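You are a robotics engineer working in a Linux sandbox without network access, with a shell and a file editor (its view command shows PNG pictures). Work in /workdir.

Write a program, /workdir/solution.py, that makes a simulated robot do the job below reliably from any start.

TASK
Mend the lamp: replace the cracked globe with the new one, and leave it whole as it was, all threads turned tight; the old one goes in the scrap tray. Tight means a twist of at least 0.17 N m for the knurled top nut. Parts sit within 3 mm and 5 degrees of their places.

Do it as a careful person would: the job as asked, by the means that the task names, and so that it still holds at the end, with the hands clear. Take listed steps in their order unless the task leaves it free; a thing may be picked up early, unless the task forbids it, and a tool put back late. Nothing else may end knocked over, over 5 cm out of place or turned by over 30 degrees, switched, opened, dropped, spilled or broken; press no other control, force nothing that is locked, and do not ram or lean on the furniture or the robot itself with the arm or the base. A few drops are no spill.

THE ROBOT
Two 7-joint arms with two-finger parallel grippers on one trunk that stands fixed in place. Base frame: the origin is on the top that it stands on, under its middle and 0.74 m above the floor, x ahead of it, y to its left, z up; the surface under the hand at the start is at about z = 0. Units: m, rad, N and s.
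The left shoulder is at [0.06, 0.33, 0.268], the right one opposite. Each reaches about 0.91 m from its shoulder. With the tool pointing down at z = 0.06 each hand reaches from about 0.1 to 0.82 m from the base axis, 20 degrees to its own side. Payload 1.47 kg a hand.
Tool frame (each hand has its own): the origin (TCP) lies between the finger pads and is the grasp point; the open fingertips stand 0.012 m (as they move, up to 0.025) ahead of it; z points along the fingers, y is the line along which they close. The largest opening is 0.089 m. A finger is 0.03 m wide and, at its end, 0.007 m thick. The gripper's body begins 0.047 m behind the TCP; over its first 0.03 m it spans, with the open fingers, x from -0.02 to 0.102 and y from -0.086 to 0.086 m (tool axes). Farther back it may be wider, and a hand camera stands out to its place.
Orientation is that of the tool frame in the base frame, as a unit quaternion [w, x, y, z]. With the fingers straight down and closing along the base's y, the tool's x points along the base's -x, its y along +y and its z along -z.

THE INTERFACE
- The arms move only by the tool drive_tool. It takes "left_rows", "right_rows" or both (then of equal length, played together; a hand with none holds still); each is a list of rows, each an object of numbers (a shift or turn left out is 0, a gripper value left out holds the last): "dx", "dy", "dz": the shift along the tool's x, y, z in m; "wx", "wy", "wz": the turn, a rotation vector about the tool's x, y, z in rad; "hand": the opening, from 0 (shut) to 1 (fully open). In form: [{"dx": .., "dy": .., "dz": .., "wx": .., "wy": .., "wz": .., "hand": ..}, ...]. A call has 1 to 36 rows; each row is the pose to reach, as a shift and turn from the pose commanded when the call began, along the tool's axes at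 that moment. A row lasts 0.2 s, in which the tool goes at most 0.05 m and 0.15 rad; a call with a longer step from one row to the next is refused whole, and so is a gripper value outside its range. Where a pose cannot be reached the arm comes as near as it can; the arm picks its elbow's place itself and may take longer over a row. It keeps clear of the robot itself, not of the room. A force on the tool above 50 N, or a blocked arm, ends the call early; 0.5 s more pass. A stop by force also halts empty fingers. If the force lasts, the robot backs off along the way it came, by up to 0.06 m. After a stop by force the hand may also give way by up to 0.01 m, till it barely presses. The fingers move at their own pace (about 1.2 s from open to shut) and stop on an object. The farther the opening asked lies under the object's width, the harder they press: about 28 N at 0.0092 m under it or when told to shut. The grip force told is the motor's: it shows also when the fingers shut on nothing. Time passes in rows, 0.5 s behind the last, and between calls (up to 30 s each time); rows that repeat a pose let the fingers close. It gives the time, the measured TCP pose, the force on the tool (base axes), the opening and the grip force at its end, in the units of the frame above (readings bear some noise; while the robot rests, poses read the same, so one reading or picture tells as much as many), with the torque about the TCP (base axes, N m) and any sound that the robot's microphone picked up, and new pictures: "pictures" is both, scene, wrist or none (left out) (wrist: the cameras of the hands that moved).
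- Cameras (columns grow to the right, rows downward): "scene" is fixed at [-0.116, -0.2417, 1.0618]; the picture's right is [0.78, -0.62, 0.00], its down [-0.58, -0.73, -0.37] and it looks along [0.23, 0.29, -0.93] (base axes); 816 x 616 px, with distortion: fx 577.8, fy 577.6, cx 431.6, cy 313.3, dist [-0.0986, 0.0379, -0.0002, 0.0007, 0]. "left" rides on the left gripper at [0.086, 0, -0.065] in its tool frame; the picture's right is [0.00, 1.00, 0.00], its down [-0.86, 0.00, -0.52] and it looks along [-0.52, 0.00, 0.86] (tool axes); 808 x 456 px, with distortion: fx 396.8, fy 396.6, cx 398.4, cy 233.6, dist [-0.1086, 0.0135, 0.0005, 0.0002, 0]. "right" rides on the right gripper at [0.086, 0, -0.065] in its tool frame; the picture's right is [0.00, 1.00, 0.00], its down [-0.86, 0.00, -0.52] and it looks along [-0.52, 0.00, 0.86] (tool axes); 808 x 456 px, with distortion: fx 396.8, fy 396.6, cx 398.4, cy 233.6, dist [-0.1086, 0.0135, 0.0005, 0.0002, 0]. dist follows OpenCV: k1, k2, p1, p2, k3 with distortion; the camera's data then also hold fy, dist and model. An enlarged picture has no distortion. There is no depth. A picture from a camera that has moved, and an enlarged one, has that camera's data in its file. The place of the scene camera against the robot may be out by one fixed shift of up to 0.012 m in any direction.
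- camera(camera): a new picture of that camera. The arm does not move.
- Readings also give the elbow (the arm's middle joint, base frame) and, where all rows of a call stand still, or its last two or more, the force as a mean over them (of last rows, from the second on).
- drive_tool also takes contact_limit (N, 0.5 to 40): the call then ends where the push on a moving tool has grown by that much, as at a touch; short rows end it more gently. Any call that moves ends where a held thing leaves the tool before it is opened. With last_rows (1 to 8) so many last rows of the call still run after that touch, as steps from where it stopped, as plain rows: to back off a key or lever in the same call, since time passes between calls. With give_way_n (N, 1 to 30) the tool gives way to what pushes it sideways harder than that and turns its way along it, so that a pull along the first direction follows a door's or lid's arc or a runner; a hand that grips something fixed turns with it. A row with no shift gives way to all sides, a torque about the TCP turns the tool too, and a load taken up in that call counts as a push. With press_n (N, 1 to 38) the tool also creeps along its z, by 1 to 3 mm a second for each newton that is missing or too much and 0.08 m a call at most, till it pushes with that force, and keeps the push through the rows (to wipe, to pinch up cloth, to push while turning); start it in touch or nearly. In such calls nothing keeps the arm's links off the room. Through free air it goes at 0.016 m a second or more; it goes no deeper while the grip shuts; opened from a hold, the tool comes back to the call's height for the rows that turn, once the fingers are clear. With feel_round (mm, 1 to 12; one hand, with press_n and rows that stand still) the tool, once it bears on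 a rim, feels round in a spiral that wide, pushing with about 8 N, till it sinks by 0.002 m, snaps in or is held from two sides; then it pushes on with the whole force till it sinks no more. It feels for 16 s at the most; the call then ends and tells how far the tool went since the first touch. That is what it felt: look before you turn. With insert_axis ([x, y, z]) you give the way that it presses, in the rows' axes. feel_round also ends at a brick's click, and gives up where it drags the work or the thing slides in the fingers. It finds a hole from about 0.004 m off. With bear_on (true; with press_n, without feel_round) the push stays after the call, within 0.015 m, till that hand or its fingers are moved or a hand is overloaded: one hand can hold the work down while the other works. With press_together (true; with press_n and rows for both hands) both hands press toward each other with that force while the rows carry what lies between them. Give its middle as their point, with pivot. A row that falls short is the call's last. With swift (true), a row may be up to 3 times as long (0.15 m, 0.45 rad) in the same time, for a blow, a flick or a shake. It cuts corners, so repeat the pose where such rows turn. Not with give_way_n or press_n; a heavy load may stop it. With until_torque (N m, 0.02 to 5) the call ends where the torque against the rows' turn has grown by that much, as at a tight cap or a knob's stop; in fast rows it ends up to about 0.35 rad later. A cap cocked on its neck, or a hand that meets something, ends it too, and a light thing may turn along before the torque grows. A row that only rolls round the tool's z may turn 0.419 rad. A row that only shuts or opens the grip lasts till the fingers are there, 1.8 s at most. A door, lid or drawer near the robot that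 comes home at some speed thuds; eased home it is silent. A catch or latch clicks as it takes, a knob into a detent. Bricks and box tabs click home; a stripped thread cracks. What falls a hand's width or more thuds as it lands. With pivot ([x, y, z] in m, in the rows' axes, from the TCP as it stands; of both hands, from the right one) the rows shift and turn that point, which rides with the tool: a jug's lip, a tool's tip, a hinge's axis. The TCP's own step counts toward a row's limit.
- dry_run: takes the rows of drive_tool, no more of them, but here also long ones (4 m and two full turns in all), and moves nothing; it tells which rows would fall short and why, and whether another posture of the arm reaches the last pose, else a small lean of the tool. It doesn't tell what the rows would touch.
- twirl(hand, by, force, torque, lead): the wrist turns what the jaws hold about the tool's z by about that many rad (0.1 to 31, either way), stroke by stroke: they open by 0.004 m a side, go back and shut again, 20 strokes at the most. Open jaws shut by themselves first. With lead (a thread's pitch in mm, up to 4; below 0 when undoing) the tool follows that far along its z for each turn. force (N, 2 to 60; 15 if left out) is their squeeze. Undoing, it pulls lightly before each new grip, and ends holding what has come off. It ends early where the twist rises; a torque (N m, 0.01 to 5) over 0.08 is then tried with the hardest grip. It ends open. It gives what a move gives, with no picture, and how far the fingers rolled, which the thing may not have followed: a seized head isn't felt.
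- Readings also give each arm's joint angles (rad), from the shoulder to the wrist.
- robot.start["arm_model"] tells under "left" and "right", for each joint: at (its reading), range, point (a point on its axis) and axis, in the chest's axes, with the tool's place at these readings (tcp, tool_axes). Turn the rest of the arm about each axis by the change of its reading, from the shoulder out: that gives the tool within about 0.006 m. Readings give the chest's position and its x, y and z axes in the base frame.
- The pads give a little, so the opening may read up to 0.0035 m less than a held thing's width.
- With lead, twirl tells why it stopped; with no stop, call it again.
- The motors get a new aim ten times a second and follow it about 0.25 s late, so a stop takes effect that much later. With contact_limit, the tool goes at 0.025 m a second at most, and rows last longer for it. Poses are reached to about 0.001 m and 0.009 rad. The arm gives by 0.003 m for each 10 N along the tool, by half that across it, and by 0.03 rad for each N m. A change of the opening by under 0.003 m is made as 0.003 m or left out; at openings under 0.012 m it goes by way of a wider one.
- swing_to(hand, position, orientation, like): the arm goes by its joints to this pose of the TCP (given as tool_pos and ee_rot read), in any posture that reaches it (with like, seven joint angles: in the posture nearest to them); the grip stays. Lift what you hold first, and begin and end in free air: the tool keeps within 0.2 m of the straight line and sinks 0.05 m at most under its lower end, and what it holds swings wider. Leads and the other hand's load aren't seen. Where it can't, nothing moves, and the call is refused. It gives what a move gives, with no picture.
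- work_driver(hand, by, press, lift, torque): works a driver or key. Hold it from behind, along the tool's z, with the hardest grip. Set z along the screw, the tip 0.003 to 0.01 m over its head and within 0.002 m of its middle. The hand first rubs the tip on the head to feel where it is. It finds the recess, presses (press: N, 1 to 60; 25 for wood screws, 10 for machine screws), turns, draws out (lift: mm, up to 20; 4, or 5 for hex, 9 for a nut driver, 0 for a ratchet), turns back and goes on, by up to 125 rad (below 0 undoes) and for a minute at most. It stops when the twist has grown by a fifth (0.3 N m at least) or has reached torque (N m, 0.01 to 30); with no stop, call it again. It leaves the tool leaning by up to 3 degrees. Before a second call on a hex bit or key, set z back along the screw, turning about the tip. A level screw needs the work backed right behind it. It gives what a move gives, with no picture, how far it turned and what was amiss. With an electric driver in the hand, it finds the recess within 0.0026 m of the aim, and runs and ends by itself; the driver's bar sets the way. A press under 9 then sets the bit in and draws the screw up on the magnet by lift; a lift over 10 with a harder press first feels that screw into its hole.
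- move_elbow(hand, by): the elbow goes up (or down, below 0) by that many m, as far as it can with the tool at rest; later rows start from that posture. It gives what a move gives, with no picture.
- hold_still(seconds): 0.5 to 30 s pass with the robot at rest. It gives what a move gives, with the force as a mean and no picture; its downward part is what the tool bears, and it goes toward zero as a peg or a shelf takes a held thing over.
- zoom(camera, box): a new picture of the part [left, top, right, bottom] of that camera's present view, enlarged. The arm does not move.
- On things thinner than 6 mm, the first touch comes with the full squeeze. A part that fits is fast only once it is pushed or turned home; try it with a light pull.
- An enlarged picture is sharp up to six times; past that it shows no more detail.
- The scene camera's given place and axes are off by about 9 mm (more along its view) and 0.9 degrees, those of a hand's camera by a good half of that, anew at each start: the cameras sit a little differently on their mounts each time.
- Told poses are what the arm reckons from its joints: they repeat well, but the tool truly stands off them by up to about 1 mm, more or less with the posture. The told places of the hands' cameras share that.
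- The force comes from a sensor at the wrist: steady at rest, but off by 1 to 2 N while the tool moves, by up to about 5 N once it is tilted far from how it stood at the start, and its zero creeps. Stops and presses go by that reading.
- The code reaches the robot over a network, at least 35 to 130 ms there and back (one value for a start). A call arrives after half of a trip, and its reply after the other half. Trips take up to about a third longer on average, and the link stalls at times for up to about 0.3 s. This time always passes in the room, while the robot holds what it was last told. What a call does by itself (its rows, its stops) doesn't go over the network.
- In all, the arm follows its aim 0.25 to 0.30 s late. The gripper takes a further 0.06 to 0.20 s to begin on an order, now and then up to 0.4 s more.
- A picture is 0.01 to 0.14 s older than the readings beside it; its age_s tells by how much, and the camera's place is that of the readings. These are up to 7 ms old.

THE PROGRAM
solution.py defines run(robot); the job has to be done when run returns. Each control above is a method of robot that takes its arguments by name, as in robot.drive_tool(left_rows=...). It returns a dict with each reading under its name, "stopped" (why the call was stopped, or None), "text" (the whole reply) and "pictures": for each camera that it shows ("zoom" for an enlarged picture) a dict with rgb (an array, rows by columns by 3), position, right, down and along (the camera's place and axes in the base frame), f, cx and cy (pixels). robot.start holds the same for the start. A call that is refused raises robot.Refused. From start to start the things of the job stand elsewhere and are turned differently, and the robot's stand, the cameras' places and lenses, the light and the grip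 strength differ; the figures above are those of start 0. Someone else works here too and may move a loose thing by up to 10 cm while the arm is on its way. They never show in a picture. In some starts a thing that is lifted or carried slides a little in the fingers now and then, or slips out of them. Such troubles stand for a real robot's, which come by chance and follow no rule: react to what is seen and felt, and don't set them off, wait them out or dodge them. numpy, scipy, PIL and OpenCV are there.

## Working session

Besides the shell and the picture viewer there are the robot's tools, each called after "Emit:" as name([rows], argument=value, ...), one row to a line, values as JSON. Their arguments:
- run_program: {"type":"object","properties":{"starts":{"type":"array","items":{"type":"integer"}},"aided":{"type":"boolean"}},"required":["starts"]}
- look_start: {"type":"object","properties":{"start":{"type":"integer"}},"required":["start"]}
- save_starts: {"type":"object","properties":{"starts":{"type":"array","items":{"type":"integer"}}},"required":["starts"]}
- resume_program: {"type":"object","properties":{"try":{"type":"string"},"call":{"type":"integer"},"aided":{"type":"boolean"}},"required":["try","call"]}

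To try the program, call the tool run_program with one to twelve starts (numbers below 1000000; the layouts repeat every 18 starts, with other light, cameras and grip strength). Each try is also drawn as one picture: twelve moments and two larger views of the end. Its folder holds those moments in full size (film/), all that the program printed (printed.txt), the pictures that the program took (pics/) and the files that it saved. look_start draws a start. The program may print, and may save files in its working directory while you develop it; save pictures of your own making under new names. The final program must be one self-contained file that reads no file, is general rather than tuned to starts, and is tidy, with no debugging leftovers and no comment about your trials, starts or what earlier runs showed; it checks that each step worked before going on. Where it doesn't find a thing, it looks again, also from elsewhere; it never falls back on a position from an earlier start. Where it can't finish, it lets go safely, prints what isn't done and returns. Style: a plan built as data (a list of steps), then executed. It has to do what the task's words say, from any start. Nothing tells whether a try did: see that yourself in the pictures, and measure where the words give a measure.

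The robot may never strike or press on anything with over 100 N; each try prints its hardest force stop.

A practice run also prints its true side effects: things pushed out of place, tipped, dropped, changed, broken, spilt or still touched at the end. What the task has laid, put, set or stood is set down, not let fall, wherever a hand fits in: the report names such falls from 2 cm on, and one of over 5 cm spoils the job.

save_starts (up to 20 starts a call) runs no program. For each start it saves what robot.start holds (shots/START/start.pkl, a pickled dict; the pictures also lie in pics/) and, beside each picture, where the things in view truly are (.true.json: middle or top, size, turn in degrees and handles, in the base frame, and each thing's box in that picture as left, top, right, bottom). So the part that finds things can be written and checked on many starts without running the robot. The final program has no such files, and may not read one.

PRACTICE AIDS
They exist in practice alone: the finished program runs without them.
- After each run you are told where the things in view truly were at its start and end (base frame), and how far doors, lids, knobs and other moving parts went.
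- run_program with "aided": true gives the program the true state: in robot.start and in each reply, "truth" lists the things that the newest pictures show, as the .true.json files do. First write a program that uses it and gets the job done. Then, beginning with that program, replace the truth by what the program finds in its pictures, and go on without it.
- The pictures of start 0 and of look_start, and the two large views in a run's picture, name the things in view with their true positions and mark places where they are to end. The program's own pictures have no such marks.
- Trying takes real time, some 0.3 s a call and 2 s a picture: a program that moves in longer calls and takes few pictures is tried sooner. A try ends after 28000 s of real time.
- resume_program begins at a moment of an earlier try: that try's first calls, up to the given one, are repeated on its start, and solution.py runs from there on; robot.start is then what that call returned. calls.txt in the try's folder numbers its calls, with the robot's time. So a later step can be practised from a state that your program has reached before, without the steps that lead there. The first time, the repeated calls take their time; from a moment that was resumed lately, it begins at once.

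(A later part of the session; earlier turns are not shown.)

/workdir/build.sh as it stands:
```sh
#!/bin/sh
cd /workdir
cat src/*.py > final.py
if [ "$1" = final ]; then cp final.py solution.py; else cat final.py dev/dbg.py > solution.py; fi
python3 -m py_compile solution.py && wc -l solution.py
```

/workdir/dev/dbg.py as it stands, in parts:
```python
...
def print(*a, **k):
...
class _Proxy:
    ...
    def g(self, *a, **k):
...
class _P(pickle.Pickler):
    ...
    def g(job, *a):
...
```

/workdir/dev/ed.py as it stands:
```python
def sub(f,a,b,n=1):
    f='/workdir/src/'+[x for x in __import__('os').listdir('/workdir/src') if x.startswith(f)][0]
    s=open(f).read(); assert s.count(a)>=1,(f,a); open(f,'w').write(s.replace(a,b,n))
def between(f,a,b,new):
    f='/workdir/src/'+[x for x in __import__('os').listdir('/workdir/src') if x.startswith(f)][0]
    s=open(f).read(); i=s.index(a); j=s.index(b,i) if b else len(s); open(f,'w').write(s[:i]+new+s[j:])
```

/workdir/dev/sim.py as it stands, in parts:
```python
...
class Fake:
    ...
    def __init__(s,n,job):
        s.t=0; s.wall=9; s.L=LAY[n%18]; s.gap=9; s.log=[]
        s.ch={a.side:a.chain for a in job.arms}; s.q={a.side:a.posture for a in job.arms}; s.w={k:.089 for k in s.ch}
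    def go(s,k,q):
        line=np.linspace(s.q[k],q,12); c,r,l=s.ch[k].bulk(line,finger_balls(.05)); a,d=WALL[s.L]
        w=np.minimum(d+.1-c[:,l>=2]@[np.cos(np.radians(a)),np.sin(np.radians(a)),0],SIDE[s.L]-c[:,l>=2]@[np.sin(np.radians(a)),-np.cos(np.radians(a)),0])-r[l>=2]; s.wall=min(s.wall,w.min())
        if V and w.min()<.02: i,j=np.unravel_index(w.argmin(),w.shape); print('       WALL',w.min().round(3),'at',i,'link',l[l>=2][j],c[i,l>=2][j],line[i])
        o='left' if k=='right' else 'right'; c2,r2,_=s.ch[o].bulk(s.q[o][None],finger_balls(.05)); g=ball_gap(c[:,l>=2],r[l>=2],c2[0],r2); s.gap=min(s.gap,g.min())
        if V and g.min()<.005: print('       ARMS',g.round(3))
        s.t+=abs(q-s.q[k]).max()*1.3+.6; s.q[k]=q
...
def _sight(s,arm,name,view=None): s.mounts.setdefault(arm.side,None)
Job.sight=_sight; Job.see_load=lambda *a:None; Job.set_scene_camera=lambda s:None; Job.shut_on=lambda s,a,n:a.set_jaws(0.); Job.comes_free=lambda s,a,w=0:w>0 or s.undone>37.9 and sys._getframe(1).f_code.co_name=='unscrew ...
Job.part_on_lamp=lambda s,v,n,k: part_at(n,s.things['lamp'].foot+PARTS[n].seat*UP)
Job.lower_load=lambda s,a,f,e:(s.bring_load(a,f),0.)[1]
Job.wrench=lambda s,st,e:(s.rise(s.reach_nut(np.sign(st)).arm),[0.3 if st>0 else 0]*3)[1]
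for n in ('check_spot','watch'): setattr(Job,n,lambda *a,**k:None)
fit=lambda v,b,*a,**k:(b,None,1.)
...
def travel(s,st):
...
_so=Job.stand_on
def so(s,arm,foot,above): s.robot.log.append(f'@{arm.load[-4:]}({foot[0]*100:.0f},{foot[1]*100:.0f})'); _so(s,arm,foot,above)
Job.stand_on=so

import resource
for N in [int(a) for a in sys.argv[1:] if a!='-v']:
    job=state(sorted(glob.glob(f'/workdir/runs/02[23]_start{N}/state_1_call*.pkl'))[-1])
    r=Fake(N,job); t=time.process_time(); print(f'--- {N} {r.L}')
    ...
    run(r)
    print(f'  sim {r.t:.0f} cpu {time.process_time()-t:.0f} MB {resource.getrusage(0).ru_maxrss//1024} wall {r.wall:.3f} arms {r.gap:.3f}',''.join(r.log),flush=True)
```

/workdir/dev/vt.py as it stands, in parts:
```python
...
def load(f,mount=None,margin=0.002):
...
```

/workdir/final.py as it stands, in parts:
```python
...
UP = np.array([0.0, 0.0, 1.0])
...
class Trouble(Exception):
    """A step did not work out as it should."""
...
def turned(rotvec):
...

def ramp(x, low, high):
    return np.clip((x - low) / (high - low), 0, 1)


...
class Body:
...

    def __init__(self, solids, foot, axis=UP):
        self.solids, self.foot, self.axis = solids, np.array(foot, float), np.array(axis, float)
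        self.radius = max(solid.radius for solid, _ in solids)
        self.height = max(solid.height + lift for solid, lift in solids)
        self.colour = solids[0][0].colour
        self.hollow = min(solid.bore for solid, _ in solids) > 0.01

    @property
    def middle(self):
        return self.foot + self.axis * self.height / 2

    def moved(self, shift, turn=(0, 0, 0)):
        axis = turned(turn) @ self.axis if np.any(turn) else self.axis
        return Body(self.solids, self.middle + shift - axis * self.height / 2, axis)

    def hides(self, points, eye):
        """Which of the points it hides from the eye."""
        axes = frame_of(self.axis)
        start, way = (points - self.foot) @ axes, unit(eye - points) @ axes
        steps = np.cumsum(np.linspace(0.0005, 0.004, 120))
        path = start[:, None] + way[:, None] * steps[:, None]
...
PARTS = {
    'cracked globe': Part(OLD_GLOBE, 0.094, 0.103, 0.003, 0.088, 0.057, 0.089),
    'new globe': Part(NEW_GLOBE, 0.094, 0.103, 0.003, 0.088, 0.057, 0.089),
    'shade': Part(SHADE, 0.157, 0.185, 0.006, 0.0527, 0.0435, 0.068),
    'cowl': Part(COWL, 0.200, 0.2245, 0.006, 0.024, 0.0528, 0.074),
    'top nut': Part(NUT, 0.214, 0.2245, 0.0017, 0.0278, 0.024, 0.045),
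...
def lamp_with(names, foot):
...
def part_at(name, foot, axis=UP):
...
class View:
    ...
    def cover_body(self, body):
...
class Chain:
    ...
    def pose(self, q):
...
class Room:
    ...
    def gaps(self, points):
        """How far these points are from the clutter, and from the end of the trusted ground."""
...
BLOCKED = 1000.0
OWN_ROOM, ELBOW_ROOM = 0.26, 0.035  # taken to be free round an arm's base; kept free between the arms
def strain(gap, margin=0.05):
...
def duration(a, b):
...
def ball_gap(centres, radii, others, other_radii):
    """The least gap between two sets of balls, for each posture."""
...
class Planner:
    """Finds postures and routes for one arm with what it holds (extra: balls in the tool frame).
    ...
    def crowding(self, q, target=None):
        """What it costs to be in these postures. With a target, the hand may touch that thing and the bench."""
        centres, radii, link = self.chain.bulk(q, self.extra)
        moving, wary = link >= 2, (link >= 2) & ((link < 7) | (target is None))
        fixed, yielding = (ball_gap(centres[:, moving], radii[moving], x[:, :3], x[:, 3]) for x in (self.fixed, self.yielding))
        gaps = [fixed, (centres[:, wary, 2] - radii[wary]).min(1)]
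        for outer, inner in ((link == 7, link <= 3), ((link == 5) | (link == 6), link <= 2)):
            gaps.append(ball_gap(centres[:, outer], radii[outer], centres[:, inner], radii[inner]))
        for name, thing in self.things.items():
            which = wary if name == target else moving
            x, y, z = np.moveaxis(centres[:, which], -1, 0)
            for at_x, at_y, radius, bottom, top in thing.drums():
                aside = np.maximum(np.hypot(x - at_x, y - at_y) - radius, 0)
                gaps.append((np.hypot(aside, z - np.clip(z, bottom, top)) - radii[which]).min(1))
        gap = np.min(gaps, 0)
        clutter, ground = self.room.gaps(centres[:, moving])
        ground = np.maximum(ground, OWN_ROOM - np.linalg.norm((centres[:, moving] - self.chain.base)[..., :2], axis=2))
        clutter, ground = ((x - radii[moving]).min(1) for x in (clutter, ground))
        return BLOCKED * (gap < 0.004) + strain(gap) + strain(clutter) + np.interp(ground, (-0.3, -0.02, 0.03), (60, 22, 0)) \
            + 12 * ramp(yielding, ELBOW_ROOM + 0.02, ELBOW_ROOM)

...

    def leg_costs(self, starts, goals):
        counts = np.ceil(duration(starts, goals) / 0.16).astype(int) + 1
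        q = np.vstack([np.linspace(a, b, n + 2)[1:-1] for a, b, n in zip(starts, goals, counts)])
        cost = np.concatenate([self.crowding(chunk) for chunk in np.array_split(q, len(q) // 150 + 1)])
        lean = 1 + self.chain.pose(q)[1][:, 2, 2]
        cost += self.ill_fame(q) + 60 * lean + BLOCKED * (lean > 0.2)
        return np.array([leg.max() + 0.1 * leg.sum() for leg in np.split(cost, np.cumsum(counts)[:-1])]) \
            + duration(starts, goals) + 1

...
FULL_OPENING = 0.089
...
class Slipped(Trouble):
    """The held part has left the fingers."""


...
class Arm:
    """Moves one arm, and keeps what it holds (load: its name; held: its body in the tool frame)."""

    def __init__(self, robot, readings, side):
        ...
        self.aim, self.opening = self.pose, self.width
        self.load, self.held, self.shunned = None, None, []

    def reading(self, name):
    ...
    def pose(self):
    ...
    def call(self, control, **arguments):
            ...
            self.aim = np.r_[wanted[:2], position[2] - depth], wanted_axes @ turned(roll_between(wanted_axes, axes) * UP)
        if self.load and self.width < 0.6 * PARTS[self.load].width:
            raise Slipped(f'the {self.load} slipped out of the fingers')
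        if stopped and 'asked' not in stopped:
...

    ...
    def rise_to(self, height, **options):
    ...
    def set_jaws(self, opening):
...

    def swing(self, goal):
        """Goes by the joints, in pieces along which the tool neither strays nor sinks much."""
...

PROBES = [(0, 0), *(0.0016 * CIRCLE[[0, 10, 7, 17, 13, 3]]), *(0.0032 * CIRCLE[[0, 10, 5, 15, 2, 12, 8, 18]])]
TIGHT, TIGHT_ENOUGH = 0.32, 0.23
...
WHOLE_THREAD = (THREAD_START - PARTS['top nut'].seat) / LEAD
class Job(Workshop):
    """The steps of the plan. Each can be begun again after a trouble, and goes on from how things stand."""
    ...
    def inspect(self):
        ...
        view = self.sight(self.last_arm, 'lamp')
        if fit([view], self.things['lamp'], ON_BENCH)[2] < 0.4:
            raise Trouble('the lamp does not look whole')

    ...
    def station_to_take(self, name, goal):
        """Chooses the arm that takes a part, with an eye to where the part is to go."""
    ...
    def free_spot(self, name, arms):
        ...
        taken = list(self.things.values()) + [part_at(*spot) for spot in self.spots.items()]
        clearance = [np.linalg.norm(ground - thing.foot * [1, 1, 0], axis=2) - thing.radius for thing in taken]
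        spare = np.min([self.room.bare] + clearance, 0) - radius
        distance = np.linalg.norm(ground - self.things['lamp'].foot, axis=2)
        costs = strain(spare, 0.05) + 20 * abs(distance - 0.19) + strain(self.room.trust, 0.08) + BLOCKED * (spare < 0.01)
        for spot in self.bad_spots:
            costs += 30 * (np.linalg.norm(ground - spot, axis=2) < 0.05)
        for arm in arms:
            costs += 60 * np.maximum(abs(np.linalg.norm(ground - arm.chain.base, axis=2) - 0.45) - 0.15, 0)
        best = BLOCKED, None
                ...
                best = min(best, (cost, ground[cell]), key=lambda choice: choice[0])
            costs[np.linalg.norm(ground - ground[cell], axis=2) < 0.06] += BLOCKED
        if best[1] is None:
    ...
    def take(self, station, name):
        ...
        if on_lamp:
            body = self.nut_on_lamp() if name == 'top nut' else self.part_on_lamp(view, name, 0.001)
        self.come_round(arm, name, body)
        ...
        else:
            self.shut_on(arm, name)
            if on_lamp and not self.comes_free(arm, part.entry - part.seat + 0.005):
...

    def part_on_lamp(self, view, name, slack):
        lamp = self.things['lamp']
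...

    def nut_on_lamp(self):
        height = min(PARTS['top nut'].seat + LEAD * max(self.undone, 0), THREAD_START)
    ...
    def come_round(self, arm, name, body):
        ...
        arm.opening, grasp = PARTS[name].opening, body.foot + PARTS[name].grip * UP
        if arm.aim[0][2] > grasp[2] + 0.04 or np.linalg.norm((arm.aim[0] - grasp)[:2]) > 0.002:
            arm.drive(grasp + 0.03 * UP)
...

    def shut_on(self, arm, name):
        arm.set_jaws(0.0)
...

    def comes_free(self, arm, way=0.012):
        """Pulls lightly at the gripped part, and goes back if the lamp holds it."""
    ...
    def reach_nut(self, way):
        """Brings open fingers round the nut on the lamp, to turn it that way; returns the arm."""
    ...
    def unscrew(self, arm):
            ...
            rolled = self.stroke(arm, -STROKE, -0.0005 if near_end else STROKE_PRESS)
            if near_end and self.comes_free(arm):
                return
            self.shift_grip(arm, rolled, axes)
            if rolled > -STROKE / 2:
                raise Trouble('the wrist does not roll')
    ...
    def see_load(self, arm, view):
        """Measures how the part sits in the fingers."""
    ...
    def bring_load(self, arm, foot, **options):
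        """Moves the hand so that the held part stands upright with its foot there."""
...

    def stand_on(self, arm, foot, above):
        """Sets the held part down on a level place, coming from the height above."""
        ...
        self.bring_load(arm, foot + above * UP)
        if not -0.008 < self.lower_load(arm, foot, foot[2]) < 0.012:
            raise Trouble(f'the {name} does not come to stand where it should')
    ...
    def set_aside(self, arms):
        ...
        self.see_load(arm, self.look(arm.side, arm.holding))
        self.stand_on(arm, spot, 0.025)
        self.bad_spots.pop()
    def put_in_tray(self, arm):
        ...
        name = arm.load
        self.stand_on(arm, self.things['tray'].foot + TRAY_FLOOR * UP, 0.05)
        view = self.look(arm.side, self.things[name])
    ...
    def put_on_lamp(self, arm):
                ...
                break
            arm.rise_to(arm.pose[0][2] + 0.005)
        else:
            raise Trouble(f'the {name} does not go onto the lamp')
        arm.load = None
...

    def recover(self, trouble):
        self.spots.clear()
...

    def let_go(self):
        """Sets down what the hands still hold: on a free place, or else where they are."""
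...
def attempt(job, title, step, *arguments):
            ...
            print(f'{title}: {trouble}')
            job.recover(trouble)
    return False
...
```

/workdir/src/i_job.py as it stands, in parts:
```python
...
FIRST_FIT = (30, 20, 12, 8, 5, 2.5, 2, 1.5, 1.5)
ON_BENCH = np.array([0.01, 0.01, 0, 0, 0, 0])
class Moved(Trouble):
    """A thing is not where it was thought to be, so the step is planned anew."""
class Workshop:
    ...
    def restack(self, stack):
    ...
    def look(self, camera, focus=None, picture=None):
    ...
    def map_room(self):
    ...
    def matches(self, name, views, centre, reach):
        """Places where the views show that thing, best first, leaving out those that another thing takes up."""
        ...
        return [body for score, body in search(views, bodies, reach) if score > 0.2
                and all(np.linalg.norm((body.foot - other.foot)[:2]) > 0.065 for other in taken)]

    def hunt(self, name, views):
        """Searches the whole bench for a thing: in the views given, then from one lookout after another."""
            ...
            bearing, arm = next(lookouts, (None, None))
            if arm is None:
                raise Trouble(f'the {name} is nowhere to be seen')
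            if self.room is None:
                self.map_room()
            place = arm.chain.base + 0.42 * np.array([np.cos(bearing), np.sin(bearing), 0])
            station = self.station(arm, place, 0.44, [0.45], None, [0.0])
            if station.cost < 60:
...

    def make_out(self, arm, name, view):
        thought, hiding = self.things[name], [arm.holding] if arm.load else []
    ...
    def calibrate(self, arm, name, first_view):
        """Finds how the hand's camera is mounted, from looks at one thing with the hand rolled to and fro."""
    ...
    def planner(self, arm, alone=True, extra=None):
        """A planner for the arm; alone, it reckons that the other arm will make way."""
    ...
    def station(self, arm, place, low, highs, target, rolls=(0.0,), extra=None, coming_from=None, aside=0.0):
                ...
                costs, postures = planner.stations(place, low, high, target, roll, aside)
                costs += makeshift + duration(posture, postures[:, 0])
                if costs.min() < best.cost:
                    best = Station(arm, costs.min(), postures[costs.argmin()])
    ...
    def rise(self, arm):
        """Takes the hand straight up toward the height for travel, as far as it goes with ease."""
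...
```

```bash
cd /workdir; cp -r src dev/src_v3; python3 - <<'E'
exec(open('/workdir/dev/ed.py').read())
# arm
sub('h','''    """The held part has left the fingers."""''','''    """The shut fingers are empty."""''')
sub('h','''    """Moves one arm, and keeps what it holds (load: its name; held: its body in the tool frame)."""''',
'''    """Moves one arm, and keeps the name of the part it last shut on (gripped) and of the one it carries (load),
    with that one's body in the tool frame (held)."""''')
sub('h',"self.load, self.held, self.shunned = None, None, []","self.gripped, self.load, self.held, self.shunned = None, None, None, []")
sub('h','''    @property
    def holding(self):''','''    @property
    def has_lost(self):
        return self.opening == 0 and self.width < PARTS[self.gripped].width - 0.006

    @property
    def holding(self):''')
sub('h','''        if self.load and self.width < 0.6 * PARTS[self.load].width:
            raise Slipped(f'the {self.load} slipped out of the fingers')''','''        if self.has_lost:
            raise Slipped(f'the {self.gripped} is not in the fingers')''')
sub('h','''    def swing(self, goal):''','''    def shut_on(self, name):
        self.gripped = name
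        self.set_jaws(0.0)
        if abs(self.width - PARTS[name].width) > 0.004:
            raise Trouble(f'the fingers did not shut well on the {name}')

    def swing(self, goal):''')
between('j','    def shut_on(self','    def comes_free','')
sub('j',"self.shut_on(arm, ","arm.shut_on(",99)
# looking
between('i','    def hunt(self','    def make_out','''    def look_round(self, name):
        """New views from all cameras, with the things masked that are not the one looked for."""
        views = [self.look(camera) for camera in ('scene', 'left', 'right')]
        for view, other in itertools.product(views, set(self.things) - {name}):
            view.cover_body(self.things[other])
        return views

    def hunt(self, name, views):
        """Searches the whole bench for a thing: in the views given, then from one lookout after another.
        Once the room is mapped well, a match within clutter is taken for a part of that clutter."""
        lookouts = itertools.product((0.0, -0.8, 0.8), self.arms)
        while True:
            for body in self.matches(name, views, np.array([0.3, 0, 0]), 0.75):
                if not self.mounts or self.room.gaps(body.foot[None])[0][0] > 0:
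                    self.things[name] = body
                    return
            bearing, arm = next(lookouts, (None, None))
            if arm is None:
                raise Trouble(f'the {name} is nowhere to be seen')
            if self.room is None:
                self.map_room()
            place = arm.chain.base + 0.42 * np.array([np.cos(bearing), np.sin(bearing), 0])
            station = self.station(arm, place, 0.44, [0.45], None, [0.0])
            if station.cost < 60:
                self.travel(station)
                views = self.look_round(name)

    def sight(self, arm, name, view=None):
        """Finds a thing under the hand exactly, looking again while it shifts; says so if it has moved far."""
        first = self.things[name]
        for _ in range(5):
            thought = self.things[name]
            view = view or self.look(arm.side, thought)
            seen = self.make_out(arm, name, view)
            if seen is None:
                self.rise(arm)
                self.hunt(name, self.look_round(name))
                raise Moved(f'the {name} was not under the hand')
            self.things[name] = seen
            if arm.side not in self.mounts and name != 'tray' and apart(seen.foot, first.foot) < 0.06:
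                self.calibrate(arm, name, view)
                raise Moved(f'the {arm.side} camera is set')
            if apart(seen.foot, first.foot) > 0.025:
                raise Moved(f'the {name} stands elsewhere')
            if apart(seen.foot, thought.foot) < (0.012 if name == 'tray' else 0.004):
                return view
            view = None
        raise Moved(f'the {name} does not stand still')

''')
sub('i',"all(np.linalg.norm((body.foot - other.foot)[:2]) > 0.065 for other in taken)","all(apart(body.foot, other.foot) > 0.065 for other in taken)")
sub('a','''def ramp(''','''def apart(a, b):
    """How far two places are from each other, seen from above."""
    return np.linalg.norm((a - b)[..., :2], axis=-1)


def ramp(''')
sub('j',"np.linalg.norm((arm.aim[0] - grasp)[:2]) > 0.002","apart(arm.aim[0], grasp) > 0.002")
sub('j',"np.linalg.norm(ground - thing.foot * [1, 1, 0], axis=2)","apart(ground, thing.foot)")
sub('j',"np.linalg.norm(ground - self.things['lamp'].foot, axis=2)","apart(ground, self.things['lamp'].foot)")
sub('j',"np.linalg.norm(ground - spot, axis=2)","apart(ground, spot)")
sub('j',"np.linalg.norm(ground - arm.chain.base, axis=2)","apart(ground, arm.chain.base)")
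sub('j',"np.linalg.norm(ground - ground[cell], axis=2)","apart(ground, ground[cell])")
sub('g',"np.linalg.norm((centres[:, moving] - self.chain.base)[..., :2], axis=2)","apart(centres[:, moving], self.chain.base)")
# carry
sub('j','''        if arm is None:
            station = self.station_to_take(name, goal)''','''        if arm is None:
            if name not in self.stack and name not in self.things:
                self.hunt(name, self.look_round(name))
            if goal == 'tray' and name in self.things and apart(self.things[name].foot, self.things['tray'].foot) < 0.04:
                return
            station = self.station_to_take(name, goal)''')
sub('j','''            if near_end and self.comes_free(arm):
                return
''','''            if near_end and self.comes_free(arm):
                self.undone = WHOLE_THREAD
                return
''')
sub('j','''        if fit([view], self.things['lamp'], ON_BENCH)[2] < 0.4:
            raise''','''        if fit([view], self.things['lamp'], ON_BENCH)[2] < 0.4 or not self.shows_on_lamp(view, 'top nut'):
            raise''')
between('j','    def part_on_lamp','    def nut_on_lamp','''    def fit_on_lamp(self, view, name, slack):
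        """Fits a part at its place on the lamp; returns its body and the share of its lines that were found."""
        foot = self.things['lamp'].foot
        below = lamp_with([other for other in self.stack if other != name], foot)
        return fit([view], part_at(name, foot + PARTS[name].seat * UP), slack, [below], FIRST_FIT[3:])[::2]

    def shows_on_lamp(self, view, name):
        return self.fit_on_lamp(view, name, [0.002, 0.002, 0.003, 0.02, 0.02, 0])[1] > 0.4

    def part_on_lamp(self, view, name):
        body, found = self.fit_on_lamp(view, name, ON_BENCH / 10)
        return body if found > 0.4 else part_at(name, self.things['lamp'].foot + PARTS[name].seat * UP)

''')
sub('j',"self.part_on_lamp(view, name, 0.001)","self.part_on_lamp(view, name)")
# putting
sub('j',"PROBES = [(0, 0), ","PROBES = [(0, 0), (0, 0), ")
sub('j','''            arm.rise_to(arm.pose[0][2] + 0.005)
        else:''','''            arm.rise_to(arm.pose[0][2] + 0.005)
            self.see_load(arm, self.look(arm.side, arm.holding))
        else:''')
between('j','    def stand_on(self','        if not -0.008','''    def stand_on(self, arm, foot):
        """Sets the held part down on a level place, feeling its way from above anything that could stand there."""
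        name = arm.load
        self.bring_load(arm, foot + 0.09 * UP)
''')
sub('j',"self.stand_on(arm, spot, 0.025)","self.stand_on(arm, spot)")
sub('j',"TRAY_FLOOR * UP, 0.05)","TRAY_FLOOR * UP)")
between('j','    def recover(self','    def let_go','''    def recover(self):
        self.spots.clear()
        for arm in self.arms:
            lost = arm.has_lost and (arm.gripped != 'top nut' or self.undone > WHOLE_THREAD - 2)
            if lost:
                arm.load = None
                self.restack([name for name in self.stack if name != arm.gripped])
                self.things.pop(arm.gripped, None)
            with suppress(Trouble):
                if not arm.load and arm.opening == 0:
                    arm.set_jaws(max(PARTS[arm.gripped].opening, min(arm.width + 0.01, FULL_OPENING)))
                self.rise(arm)
                if lost:
                    self.find_lost(arm, arm.gripped)

    def find_lost(self, arm, name):
        """A part that has left the fingers is sought under the hand: on the bench, or back on the lamp."""
        if apart(arm.pose[0], self.things['lamp'].foot) > 0.09:
            self.things[name] = part_at(name, arm.pose[0] * [1, 1, 0])
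        elif self.shows_on_lamp(self.sight(arm, 'lamp'), name):
            self.restack(self.stack + [name])

''')
sub('j',"job.recover(trouble)","job.recover()")
# stations
sub('i','''                costs += makeshift + duration(posture, postures[:, 0])
''','''                costs += makeshift + duration(posture, postures[:, 0]) + planner.hindrance(posture, postures[:, 0])
''')
sub('g','''    def leg_costs(self''','''    def hindrance(self, start, goals):
        """How much worse the direct way to each goal is than its ends; bounded, as there may be a way round."""
        ways = np.array([self.crowding(step) for step in np.linspace(start, goals, 9)])
        return np.minimum(ways.max(0) - ways[[0, -1]].max(0), 20)

    def leg_costs(self''')
E
./build.sh
python3 - <<'E'
s=open('/workdir/dev/sim.py').read()
s=s.replace("Job.shut_on=lambda s,a,n:a.set_jaws(0.);","Arm.shut_on=lambda a,n:(setattr(a,'gripped',n),a.set_jaws(0.)); Arm.has_lost=False; Job.shows_on_lamp=lambda *a:True;")
s=s.replace("lambda s,v,n,k:","lambda s,v,n:").replace("s.reach_nut(np.sign(st)).arm","s.reach_nut(np.sign(st))")
s=s.replace("def so(s,arm,foot,above)","def so(s,arm,foot)").replace("_so(s,arm,foot,above)","_so(s,arm,foot)")
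s=s.replace("s.t=0; s.wall=9;","""T=[t for f in glob.glob(f'/workdir/shots/{n%18}/**/*.true.json',recursive=True) for t in (lambda j:j if isinstance(j,list) else j['things'])(json.load(open(f))) if t['name']=='lamp leaflet']; s.leaf=9; s.P=None
        if T:
            t=T[0]; u,w=np.meshgrid(np.linspace(-.21,.21,30),np.linspace(0,1,20)); u,w=u.ravel(),w.ravel()
            s.P=np.vstack([np.c_[u,-.0965+.193*w,.265*w],np.c_[u*.3,.0965+0*w,.265*w]])@turned(np.radians(t['yaw'])*UP).T+[*t['centre'][:2],0]
        s.t=0; s.wall=9;""")
s=s.replace("        o='left' if k","""        if s.P is not None: g=ball_gap(c[:,l>=2],r[l>=2],s.P,0); s.leaf=min(s.leaf,g.min()); V and g.min()<.02 and print('       LEAF',g.round(3))
        o='left' if k""")
s=s.replace("arms {r.gap:.3f}","arms {r.gap:.3f} leaf {r.leaf:.3f}").replace("runs/02[23]_start","runs/0??_start")
s=s.replace("import resource","if os.environ.get('NOH'): Planner.hindrance=lambda *a:0\nimport resource")
open('/workdir/dev/sim.py','w').write(s)
E
export OMP_NUM_THREADS=1; (NOH=1 python3 dev/sim.py 63 9 27 45 66 12 48 67 49 13 > /tmp/a.txt 2>&1 &) ; timeout 570 python3 dev/sim.py 63 9 27 45 66 12 48 67 49 13 > /tmp/b.txt 2>&1; cat /tmp/a.txt /tmp/b.txt | grep -v "The lamp is"
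```

```text
1691 solution.py
--- 63 D
  sim 417 cpu 33 MB 184 wall 0.117 arms 0.042 leaf 0.037 |3l|2l|19l@ nut(37,42)|1l|17l@cowl(49,46)|1l|11llll@hade(26,48)|3l|14lllll@lobe(47,3)|6ll|3l|8l|3l|9l|3l|13l|2l|2l|2l
--- 9 D
  sim 440 cpu 34 MB 187 wall 0.125 arms 0.039 leaf -0.012 |3l|0l|17l@ nut(31,54)|2l|18l@cowl(49,46)|1l|12llll@hade(29,42)|2l|15ll@lobe(47,3)|6ll|3l|8l|5llll|8l|1l|10llll|4l|3l|2l
--- 27 D
  sim 455 cpu 33 MB 187 wall 0.125 arms 0.049 leaf 0.013 |3l|1l|19rl@ nut(49,19)|2l|17llll@cowl(46,42)|4llll|13llll@hade(26,46)|2l|4lll@lobe(46,3)|5llll|2l|10l|5llll|16l|1l|15l|3l|2l|1l
--- 45 D
  sim 443 cpu 33 MB 189 wall 0.036 arms 0.043 leaf -0.012 |3l|0l|16l@ nut(31,54)|1l|17lll@cowl(49,46)|3llll|16l@hade(28,42)|1l|14ll@lobe(48,3)|6ll|1l|15l|1l|7l|1l|8l|2l|2l|0l
--- 66 E
  sim 422 cpu 65 MB 189 wall 0.154 arms 0.008 leaf 9.000 |31lll|27l|25rrrl@ nut(19,-26)|29l|25l@cowl(22,9)|28l|22rl@hade(-1,-18)|33l|2l@lobe(15,-8)|17lrrr|13r|24rrrrll|30l|17l|27l|23rrrrl|31l|28l|27l
--- 12 E
  sim 467 cpu 70 MB 197 wall 0.179 arms 0.017 leaf 9.000 |13lrrr|9r|17rrr@ nut(26,22)|2rr|17r@cowl(23,9)|0r|26lrr@hade(20,30)|14rrr|5llllr@lobe(15,-7)|17lr|13lllr|26lrr|13rr|12lr|1r|7rr|10rr|9r|9r
--- 48 E
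  sim 453 cpu 53 MB 197 wall 0.435 arms 0.033 leaf 9.000 |12rrrr|8r|33rr@ nut(-1,-12)|2rr|18r@cowl(23,9)|1r|23rr@hade(22,30)|1rr|6r@lobe(16,-8)|6r|2rr|22rr|2rr|7r|2r|34rr|10rr|10rr|8r
--- 67 F
  sim 422 cpu 48 MB 197 wall 0.103 arms 0.029 leaf 9.000 |25l|24l|3l@ nut(38,-5)|23l|4l@cowl(29,-5)|25l|3l@hade(35,-17)|38rr|2r@lobe(19,-61)|21lrr|36r|3r|33r|4r|30rrrrr|6rrrr|34r|34r|32r
--- 49 F
  sim 453 cpu 51 MB 197 wall 0.041 arms 0.026 leaf 9.000 |22l|21l|4l@ nut(20,1)|22l|2l@cowl(29,-3)|23l|3l@hade(34,-17)|44lr|2r@lobe(19,-61)|10rr|37r|2r|38r|9r|30rrrrr|14rrrrl|31rl|27l|25l
--- 13 F
  sim 423 cpu 50 MB 197 wall 0.105 arms 0.024 leaf 9.000 |27l|26l|2rl@ nut(37,-3)|17l|3l@cowl(28,-3)|25l|2l@hade(34,-15)|38r|2r@lobe(19,-61)|19lrr|36r|2r|34r|3r|29rrrrr|6rrrrrr|36r|35r|33r
--- 63 D
  sim 430 cpu 48 MB 184 wall 0.087 arms 0.041 leaf 0.020 |3l|2l|20l@ nut(34,43)|1l|19l@cowl(53,21)|3l|26l@hade(52,45)|2l|14l@lobe(47,3)|26llll|3l|25ll|3l|22ll|3l|17l|4l|3l|2l
--- 9 D
  sim 432 cpu 42 MB 187 wall 0.084 arms 0.098 leaf -0.012 |3l|0l|15l@ nut(29,52)|2l|15l@cowl(34,42)|1l|18l@hade(50,45)|3l|13rl@lobe(47,3)|5l|1l|15l|3l|11l|1l|10l|6l|2l|0l
--- 27 D
  sim 429 cpu 52 MB 187 wall 0.087 arms 0.049 leaf 0.013 |3l|1l|19rl@ nut(49,19)|2l|16l@cowl(34,42)|1l|22l@hade(52,43)|1l|1l@lobe(46,3)|6l|1l|20ll|1l|13l|1l|14l|3l|2l|1l
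--- 45 D
  sim 436 cpu 62 MB 189 wall 0.036 arms 0.043 leaf -0.012 |3l|0l|16l@ nut(31,54)|1l|22ll@cowl(49,46)|1l|15l@hade(28,42)|1l|15ll@lobe(48,3)|6ll|1l|15l|1l|14l|1l|5l|2l|2l|0l
--- 66 E
  sim 413 cpu 100 MB 189 wall 0.181 arms 0.010 leaf 9.000 |31lll|27l|25rrrl@ nut(19,-26)|29l|25l@cowl(22,9)|28l|22rl@hade(-1,-18)|33l|2l@lobe(15,-8)|35l|32l|15l|30l|17l|27l|23rrrl|31l|28l|27l
--- 12 E
  sim 480 cpu 91 MB 197 wall 0.179 arms 0.016 leaf 9.000 |22lrrr|9r|28r@ nut(26,15)|2r|18r@cowl(23,9)|1r|37lrr@hade(20,30)|19rrr|5llllr@lobe(15,-7)|18llr|16lllr|39lrr|24rr|14llllr|14lllllr|11rr|11r|18rr|9r
--- 48 E
  sim 451 cpu 86 MB 197 wall 0.179 arms 0.019 leaf 9.000 |23rrrr|9r|35r@ nut(26,3)|1r|17r@cowl(23,9)|1r|42rr@hade(22,30)|17rr|6r@lobe(16,-8)|6r|2r|38lrrr|17rr|17r|13r|35r|13lr|8r|8r
--- 67 F
  sim 410 cpu 69 MB 197 wall 0.103 arms 0.029 leaf 9.000 |26l|24l|3l@ nut(38,-5)|23l|4l@cowl(29,-5)|25l|3l@hade(35,-17)|38rr|3r@lobe(19,-61)|21lrr|36r|2r|33r|3r|31r|3r|34r|34r|32r
```

```bash
cd /workdir; grep -c "<leaf" runs/*/log.txt | grep -v ":0" ; grep -h -o "<leaf[^>]*>" runs/0*_start{9,27,45}/log.txt | sort | uniq -c; export OMP_NUM_THREADS=1; python3 dev/sim.py 9 -v | grep -B2 -A1 LEAF | cut -c1-200 | head -60
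```

```text
runs/024_start45/log.txt:1
runs/024_start48/log.txt:1
runs/024_start49/log.txt:1
runs/026_start45/log.txt:2
runs/036_start49/log.txt:1
runs/038_start63/log.txt:1
runs/038_start66/log.txt:1
      1 <leaf [221 23 133] y95 t0>
      1 <leaf [223 23 133] y95 t0>
      1 <leaf [223 24 133] y95 t0>
--- 9 D
   travel left 2.7451820628036994 None
       LEAF [-0.01 -0.01 -0.    0.    0.01  0.02  0.02  0.03  0.04  0.05  0.06  0.06]
     swing left [0.42 0.3  0.34] [ 0.84 -0.5  -0.58  2.1  -0.27  1.47 -0.43]
--
     swing left [0.42 0.3  0.34] [ 0.84 -0.5  -0.58  2.1  -0.27  1.47 -0.43]
   travel left 15.26840852809183 top nut
       LEAF [ 0.02  0.01  0.01 -0.   -0.01 -0.01 -0.01 -0.01 -0.01  0.    0.    0.01]
     swing left [0.29 0.52 0.34] [-0.92 -0.61  0.15  2.26  0.09  1.49  2.34]
       LEAF [0.01 0.01 0.01 0.01 0.01 0.01 0.01 0.01 0.01 0.01 0.01 0.01]
       LEAF [0.01 0.01 0.01 0.01 0.01 0.01 0.01 0.01 0.02 0.02 0.02 0.02]
       LEAF [0.02 0.02 0.02 0.02 0.02 0.02 0.02 0.02 0.02 0.02 0.02 0.02]
       LEAF [0.02 0.02 0.02 0.02 0.02 0.02 0.02 0.01 0.01 0.01 0.01 0.01]
   travel left 2.006254065101336 None
       LEAF [ 0.01  0.    0.   -0.   -0.01 -0.01 -0.01 -0.01 -0.01 -0.    0.    0.01]
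     swing left [0.42 0.3  0.34] [ 0.16 -0.4  -0.06  2.11 -0.02  1.43  1.6 ]
       LEAF [0.01 0.01 0.01 0.01 0.01 0.01 0.01 0.01 0.01 0.01 0.01 0.01]
       LEAF [0.01 0.01 0.01 0.01 0.01 0.01 0.01 0.01 0.01 0.01 0.01 0.01]
       LEAF [0.01 0.01 0.01 0.01 0.01 0.01 0.01 0.01 0.01 0.01 0.01 0.01]
       LEAF [0.01 0.01 0.01 0.01 0.01 0.01 0.01 0.01 0.01 0.01 0.01 0.01]
   travel left 14.55444439652793 cowl
       LEAF [0.01 0.01 0.01 0.01 0.01 0.01 0.01 0.01 0.01 0.01 0.01 0.01]
     swing left [0.33 0.42 0.34] [ 0.1  -0.68 -0.28  2.28 -0.18  1.52 -1.9 ]
       LEAF [0.01 0.01 0.01 0.01 0.01 0.01 0.01 0.01 0.01 0.01 0.01 0.01]
       LEAF [0.01 0.01 0.01 0.01 0.01 0.01 0.01 0.01 0.01 0.01 0.01 0.01]
       LEAF [0.01 0.01 0.01 0.01 0.01 0.01 0.01 0.01 0.01 0.01 0.01 0.01]
       LEAF [0.01 0.01 0.01 0.01 0.01 0.01 0.01 0.01 0.01 0.01 0.01 0.01]
   travel left 0.8477340610987252 None
       LEAF [0.01 0.01 0.01 0.01 0.01 0.01 0.01 0.01 0.01 0.01 0.01 0.01]
     swing left [0.42 0.3  0.34] [ 0.16 -0.4  -0.06  2.11 -0.02  1.43 -1.6 ]
       LEAF [0.01 0.01 0.01 0.01 0.01 0.01 0.01 0.01 0.01 0.01 0.01 0.01]
       LEAF [0.01 0.01 0.01 0.01 0.01 0.01 0.01 0.01 0.01 0.01 0.01 0.01]
       LEAF [0.01 0.01 0.01 0.01 0.01 0.01 0.01 0.01 0.01 0.01 0.01 0.01]
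       LEAF [0.01 0.01 0.01 0.01 0.01 0.01 0.01 0.01 0.01 0.01 0.01 0.01]
   travel left 18.309636868357384 shade
       LEAF [ 0.01  0.   -0.   -0.01 -0.01 -0.01 -0.01 -0.    0.    0.01  0.02  0.02]
     swing left [0.5  0.45 0.34] [-1.06 -0.11  0.74  1.81  0.07  1.42 -2.69]
       LEAF [0.02 0.02 0.02 0.02 0.02 0.02 0.02 0.02 0.02 0.02 0.02 0.02]
       LEAF [0.02 0.02 0.02 0.02 0.02 0.02 0.02 0.02 0.02 0.02 0.02 0.02]
       LEAF [0.02 0.02 0.02 0.02 0.02 0.02 0.02 0.02 0.03 0.03 0.03 0.03]
   travel left 2.564950273656038 None
       LEAF [ 0.03  0.02  0.01  0.01 -0.   -0.01 -0.01 -0.01 -0.01 -0.    0.    0.01]
     swing left [0.42 0.3  0.34] [ 0.16 -0.4  -0.06  2.11 -0.02  1.43 -1.6 ]
       LEAF [0.01 0.01 0.01 0.01 0.01 0.01 0.01 0.01 0.01 0.01 0.01 0.01]
       LEAF [0.01 0.01 0.01 0.01 0.01 0.01 0.01 0.01 0.01 0.01 0.01 0.01]
       LEAF [0.01 0.01 0.01 0.01 0.01 0.01 0.01 0.01 0.01 0.01 0.01 0.01]
       LEAF [0.01 0.01 0.01 0.01 0.01 0.01 0.01 0.01 0.01 0.01 0.01 0.01]
   travel left 13.29243854611676 cracked globe
     swing right [ 0.05 -0.05  0.55] [ 1.6  -0.37  0.    1.42  0.    2.09 -2.16]
       LEAF [0.01 0.01 0.02 0.02 0.02 0.02 0.03 0.03 0.03 0.03 0.03 0.04]
     swing left [0.47 0.03 0.34] [ 0.48  0.09  0.15  1.61 -0.01  1.44 -2.03]
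   travel left 5.053846408574653 None
       LEAF [0.04 0.03 0.03 0.03 0.03 0.02 0.02 0.02 0.01 0.01 0.01 0.01]
     swing left [0.39 0.51 0.34] [ 0.08 -0.41 -0.46  2.07 -0.18  1.44 -2.29]
       LEAF [0.01 0.01 0.01 0.01 0.01 0.01 0.01 0.01 0.01 0.01 0.01 0.01]
       LEAF [0.01 0.01 0.01 0.01 0.01 0.01 0.01 0.01 0.01 0.01 0.01 0.01]
       LEAF [0.01 0.01 0.01 0.01 0.01 0.01 0.01 0.01 0.01 0.01 0.01 0.01]
       LEAF [0.01 0.01 0.01 0.01 0.01 0.01 0.01 0.01 0.01 0.01 0.01 0.01]
   travel left 1.1999966097874588 new globe
       LEAF [0.01 0.01 0.01 0.01 0.01 0.01 0.01 0.01 0.01 0.01 0.01 0.01]grep: runs/0*_start9/log.txt: No such file or directory
grep: runs/0*_start27/log.txt: No such file or directory
```

```bash
cd /workdir; python3 - <<'E'
exec(open('/workdir/dev/ed.py').read())
sub('g','''        return BLOCKED * (gap < 0.004) + strain(gap) + strain(clutter) + np.interp(ground, (-0.3, -0.02, 0.03), (60, 22, 0)) \\
            + 12 * ramp(yielding, ELBOW_ROOM + 0.02, ELBOW_ROOM)''','''        return BLOCKED * (gap < 0.004) + strain(gap) + strain(clutter) + 25 * ramp(clutter, 0.022, 0.005) \\
            + np.interp(ground, (-0.3, -0.02, 0.03), (60, 22, 0)) + 12 * ramp(yielding, ELBOW_ROOM + 0.02, ELBOW_ROOM)''')
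s=open('/workdir/dev/sim.py').read()
s=s.replace("        if T:\n","        T=T or {12:[dict(yaw=93,centre=[-.196,.009])],13:[dict(yaw=92,centre=[-.076,-.629])]}.get(n%18)\n        if T:\n")
open('/workdir/dev/sim.py','w').write(s)
E
./build.sh; export OMP_NUM_THREADS=1; (timeout 560 python3 dev/sim.py 63 9 27 45 66 12 48  > /tmp/a.txt 2>&1 &) ; timeout 570 python3 dev/sim.py 67 13 59 57 56 0 10 16 17 1 > /tmp/b.txt 2>&1; cat /tmp/a.txt /tmp/b.txt | grep -v "The lamp is"
```

```text
1691 solution.py
--- 63 D
  sim 429 cpu 70 MB 184 wall 0.088 arms 0.041 leaf 0.025 |3l|2l|23l@ nut(34,43)|1l|20l@cowl(53,21)|3l|26l@hade(52,45)|2l|14l@lobe(47,3)|26llll|3l|25ll|3l|22ll|3l|23l|4l|3l|2l
--- 9 D
  sim 432 cpu 66 MB 187 wall 0.084 arms 0.098 leaf -0.012 |3l|0l|15l@ nut(29,52)|2l|15l@cowl(34,42)|1l|18l@hade(50,45)|3l|13rl@lobe(47,3)|5l|1l|15l|3l|11l|1l|10l|6l|2l|0l
--- 27 D
  sim 429 cpu 71 MB 187 wall 0.087 arms 0.049 leaf 0.013 |3l|1l|19rl@ nut(49,19)|2l|16l@cowl(34,42)|1l|22l@hade(52,43)|1l|1l@lobe(46,3)|6l|1l|20ll|1l|13l|1l|14l|3l|2l|1l
--- 45 D
  sim 436 cpu 61 MB 189 wall 0.036 arms 0.043 leaf -0.012 |3l|0l|16l@ nut(31,54)|1l|22ll@cowl(49,46)|1l|15l@hade(28,42)|1l|15ll@lobe(48,3)|6ll|1l|15l|1l|14l|1l|5l|2l|2l|0l
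--- 66 E
  sim 409 cpu 98 MB 189 wall 0.181 arms 0.007 leaf 0.060 |31lll|27l|23rl@ nut(17,9)|27l|26rl@cowl(19,-27)|30l|22rrrrlll@hade(-1,-18)|33l|2l@lobe(15,-8)|35l|32l|13l|30l|30rl|29l|23l|28l|28l|27l
--- 12 E
fit the new globe: the left arm cannot make way
fit the new globe: the left arm cannot make way
fit the new globe: the left arm cannot make way
fit the new globe: the left arm cannot make way
put the shade back: the left arm cannot make way
put the shade back: the left arm cannot make way
  sim 497 cpu 179 MB 197 wall 0.179 arms 0.011 leaf 0.033 |22lrrr|9r|31r@ nut(-2,-12)|2r|15r@cowl(23,9)|2r|35lrr@hade(20,30)|16rr|6llllr@lobe(15,-7)|17lr|13|14|15|15|15llllrrrrr|31lrr|18|18|18rrr|13rr|14r|32llllrrr|36llr|25rr|12r
--- 67 F
  sim 410 cpu 73 MB 172 wall 0.103 arms 0.029 leaf 0.041 |26l|24l|3l@ nut(38,-5)|23l|4l@cowl(29,-5)|25l|3l@hade(35,-17)|38rr|3r@lobe(19,-61)|21lrr|36r|2r|33r|3r|31r|3r|34r|34r|32r
--- 13 F
  sim 452 cpu 98 MB 190 wall 0.056 arms 0.019 leaf 0.067 |28l|27rl|5rrl@ nut(25,-0)|21rl|5l@cowl(31,6)|25l|2l@hade(34,-8)|37r|2r@lobe(19,-61)|21lrr|36r|2r|34r|3l|26rl|3l|32l|28rrrrrl|18l
--- 59 C
  sim 456 cpu 56 MB 190 wall 0.230 arms 0.015 leaf 0.061 |7l|3l|5l@ nut(19,-2)|1l|4l@cowl(32,-17)|1l|1l@hade(31,-3)|1l|11l@lobe(25,19)|20rrrl|14rl|1l|13rl|14rl|13rrrrrll|7l|6l|9ll|4l
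--- 57 A
  sim 435 cpu 85 MB 197 wall 0.166 arms 0.001 leaf 0.052 |3l|0l|21rrll@ nut(34,-20)|3ll|23rrrl@cowl(16,-24)|2l|2l@hade(1,-17)|2l|35l@lobe(14,15)|2l|2l|2l|1l|17l|2l|20ll|3ll|0l|0l
--- 56 B
  sim 433 cpu 70 MB 197 wall 0.075 arms 0.096 leaf 0.088 |2r|0r|13r@ nut(46,-33)|0r|8r@cowl(61,-26)|1r|13lr@hade(28,-11)|1r|2r@lobe(59,-43)|2r|1r|2r|1r|7r|1r|12r|2r|2r|0r
--- 0 A
  sim 433 cpu 84 MB 197 wall 0.332 arms 0.015 leaf 0.057 |1l|0l|6l@ nut(22,7)|1l|8l@cowl(29,4)|1l|13rl@hade(31,-9)|2l|47l@lobe(23,25)|22rrl|2l|1l|1l|7l|1l|7l|1l|2l|0l
--- 10 A
  sim 432 cpu 82 MB 197 wall 0.324 arms 0.009 leaf 0.050 |3l|1l|16l@ nut(4,-14)|2l|8l@cowl(28,-2)|1l|14rl@hade(29,-15)|3l|29l@lobe(18,16)|17rrl|3l|2l|2l|8l|1l|15rl|2l|3l|2l
```

```bash
cd /workdir; pkill -f dev/sim.py; python3 - <<'E'
exec(open('/workdir/dev/ed.py').read())
sub('g','''        return BLOCKED * (gap < 0.004) + strain(gap) + strain(clutter) + 25 * ramp(clutter, 0.022, 0.005) \\
            + np.interp(ground, (-0.3, -0.02, 0.03), (60, 22, 0)) + 12 * ramp(yielding, ELBOW_ROOM + 0.02, ELBOW_ROOM)''','''        return BLOCKED * (gap < 0.004) + strain(gap) + strain(clutter) \\
            + np.interp(ground, (-0.3, -0.02, 0.03), (60, 22, 0)) + 12 * ramp(yielding, ELBOW_ROOM + 0.02, ELBOW_ROOM)''')
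E
./build.sh
```

```text
1691 solution.py
```

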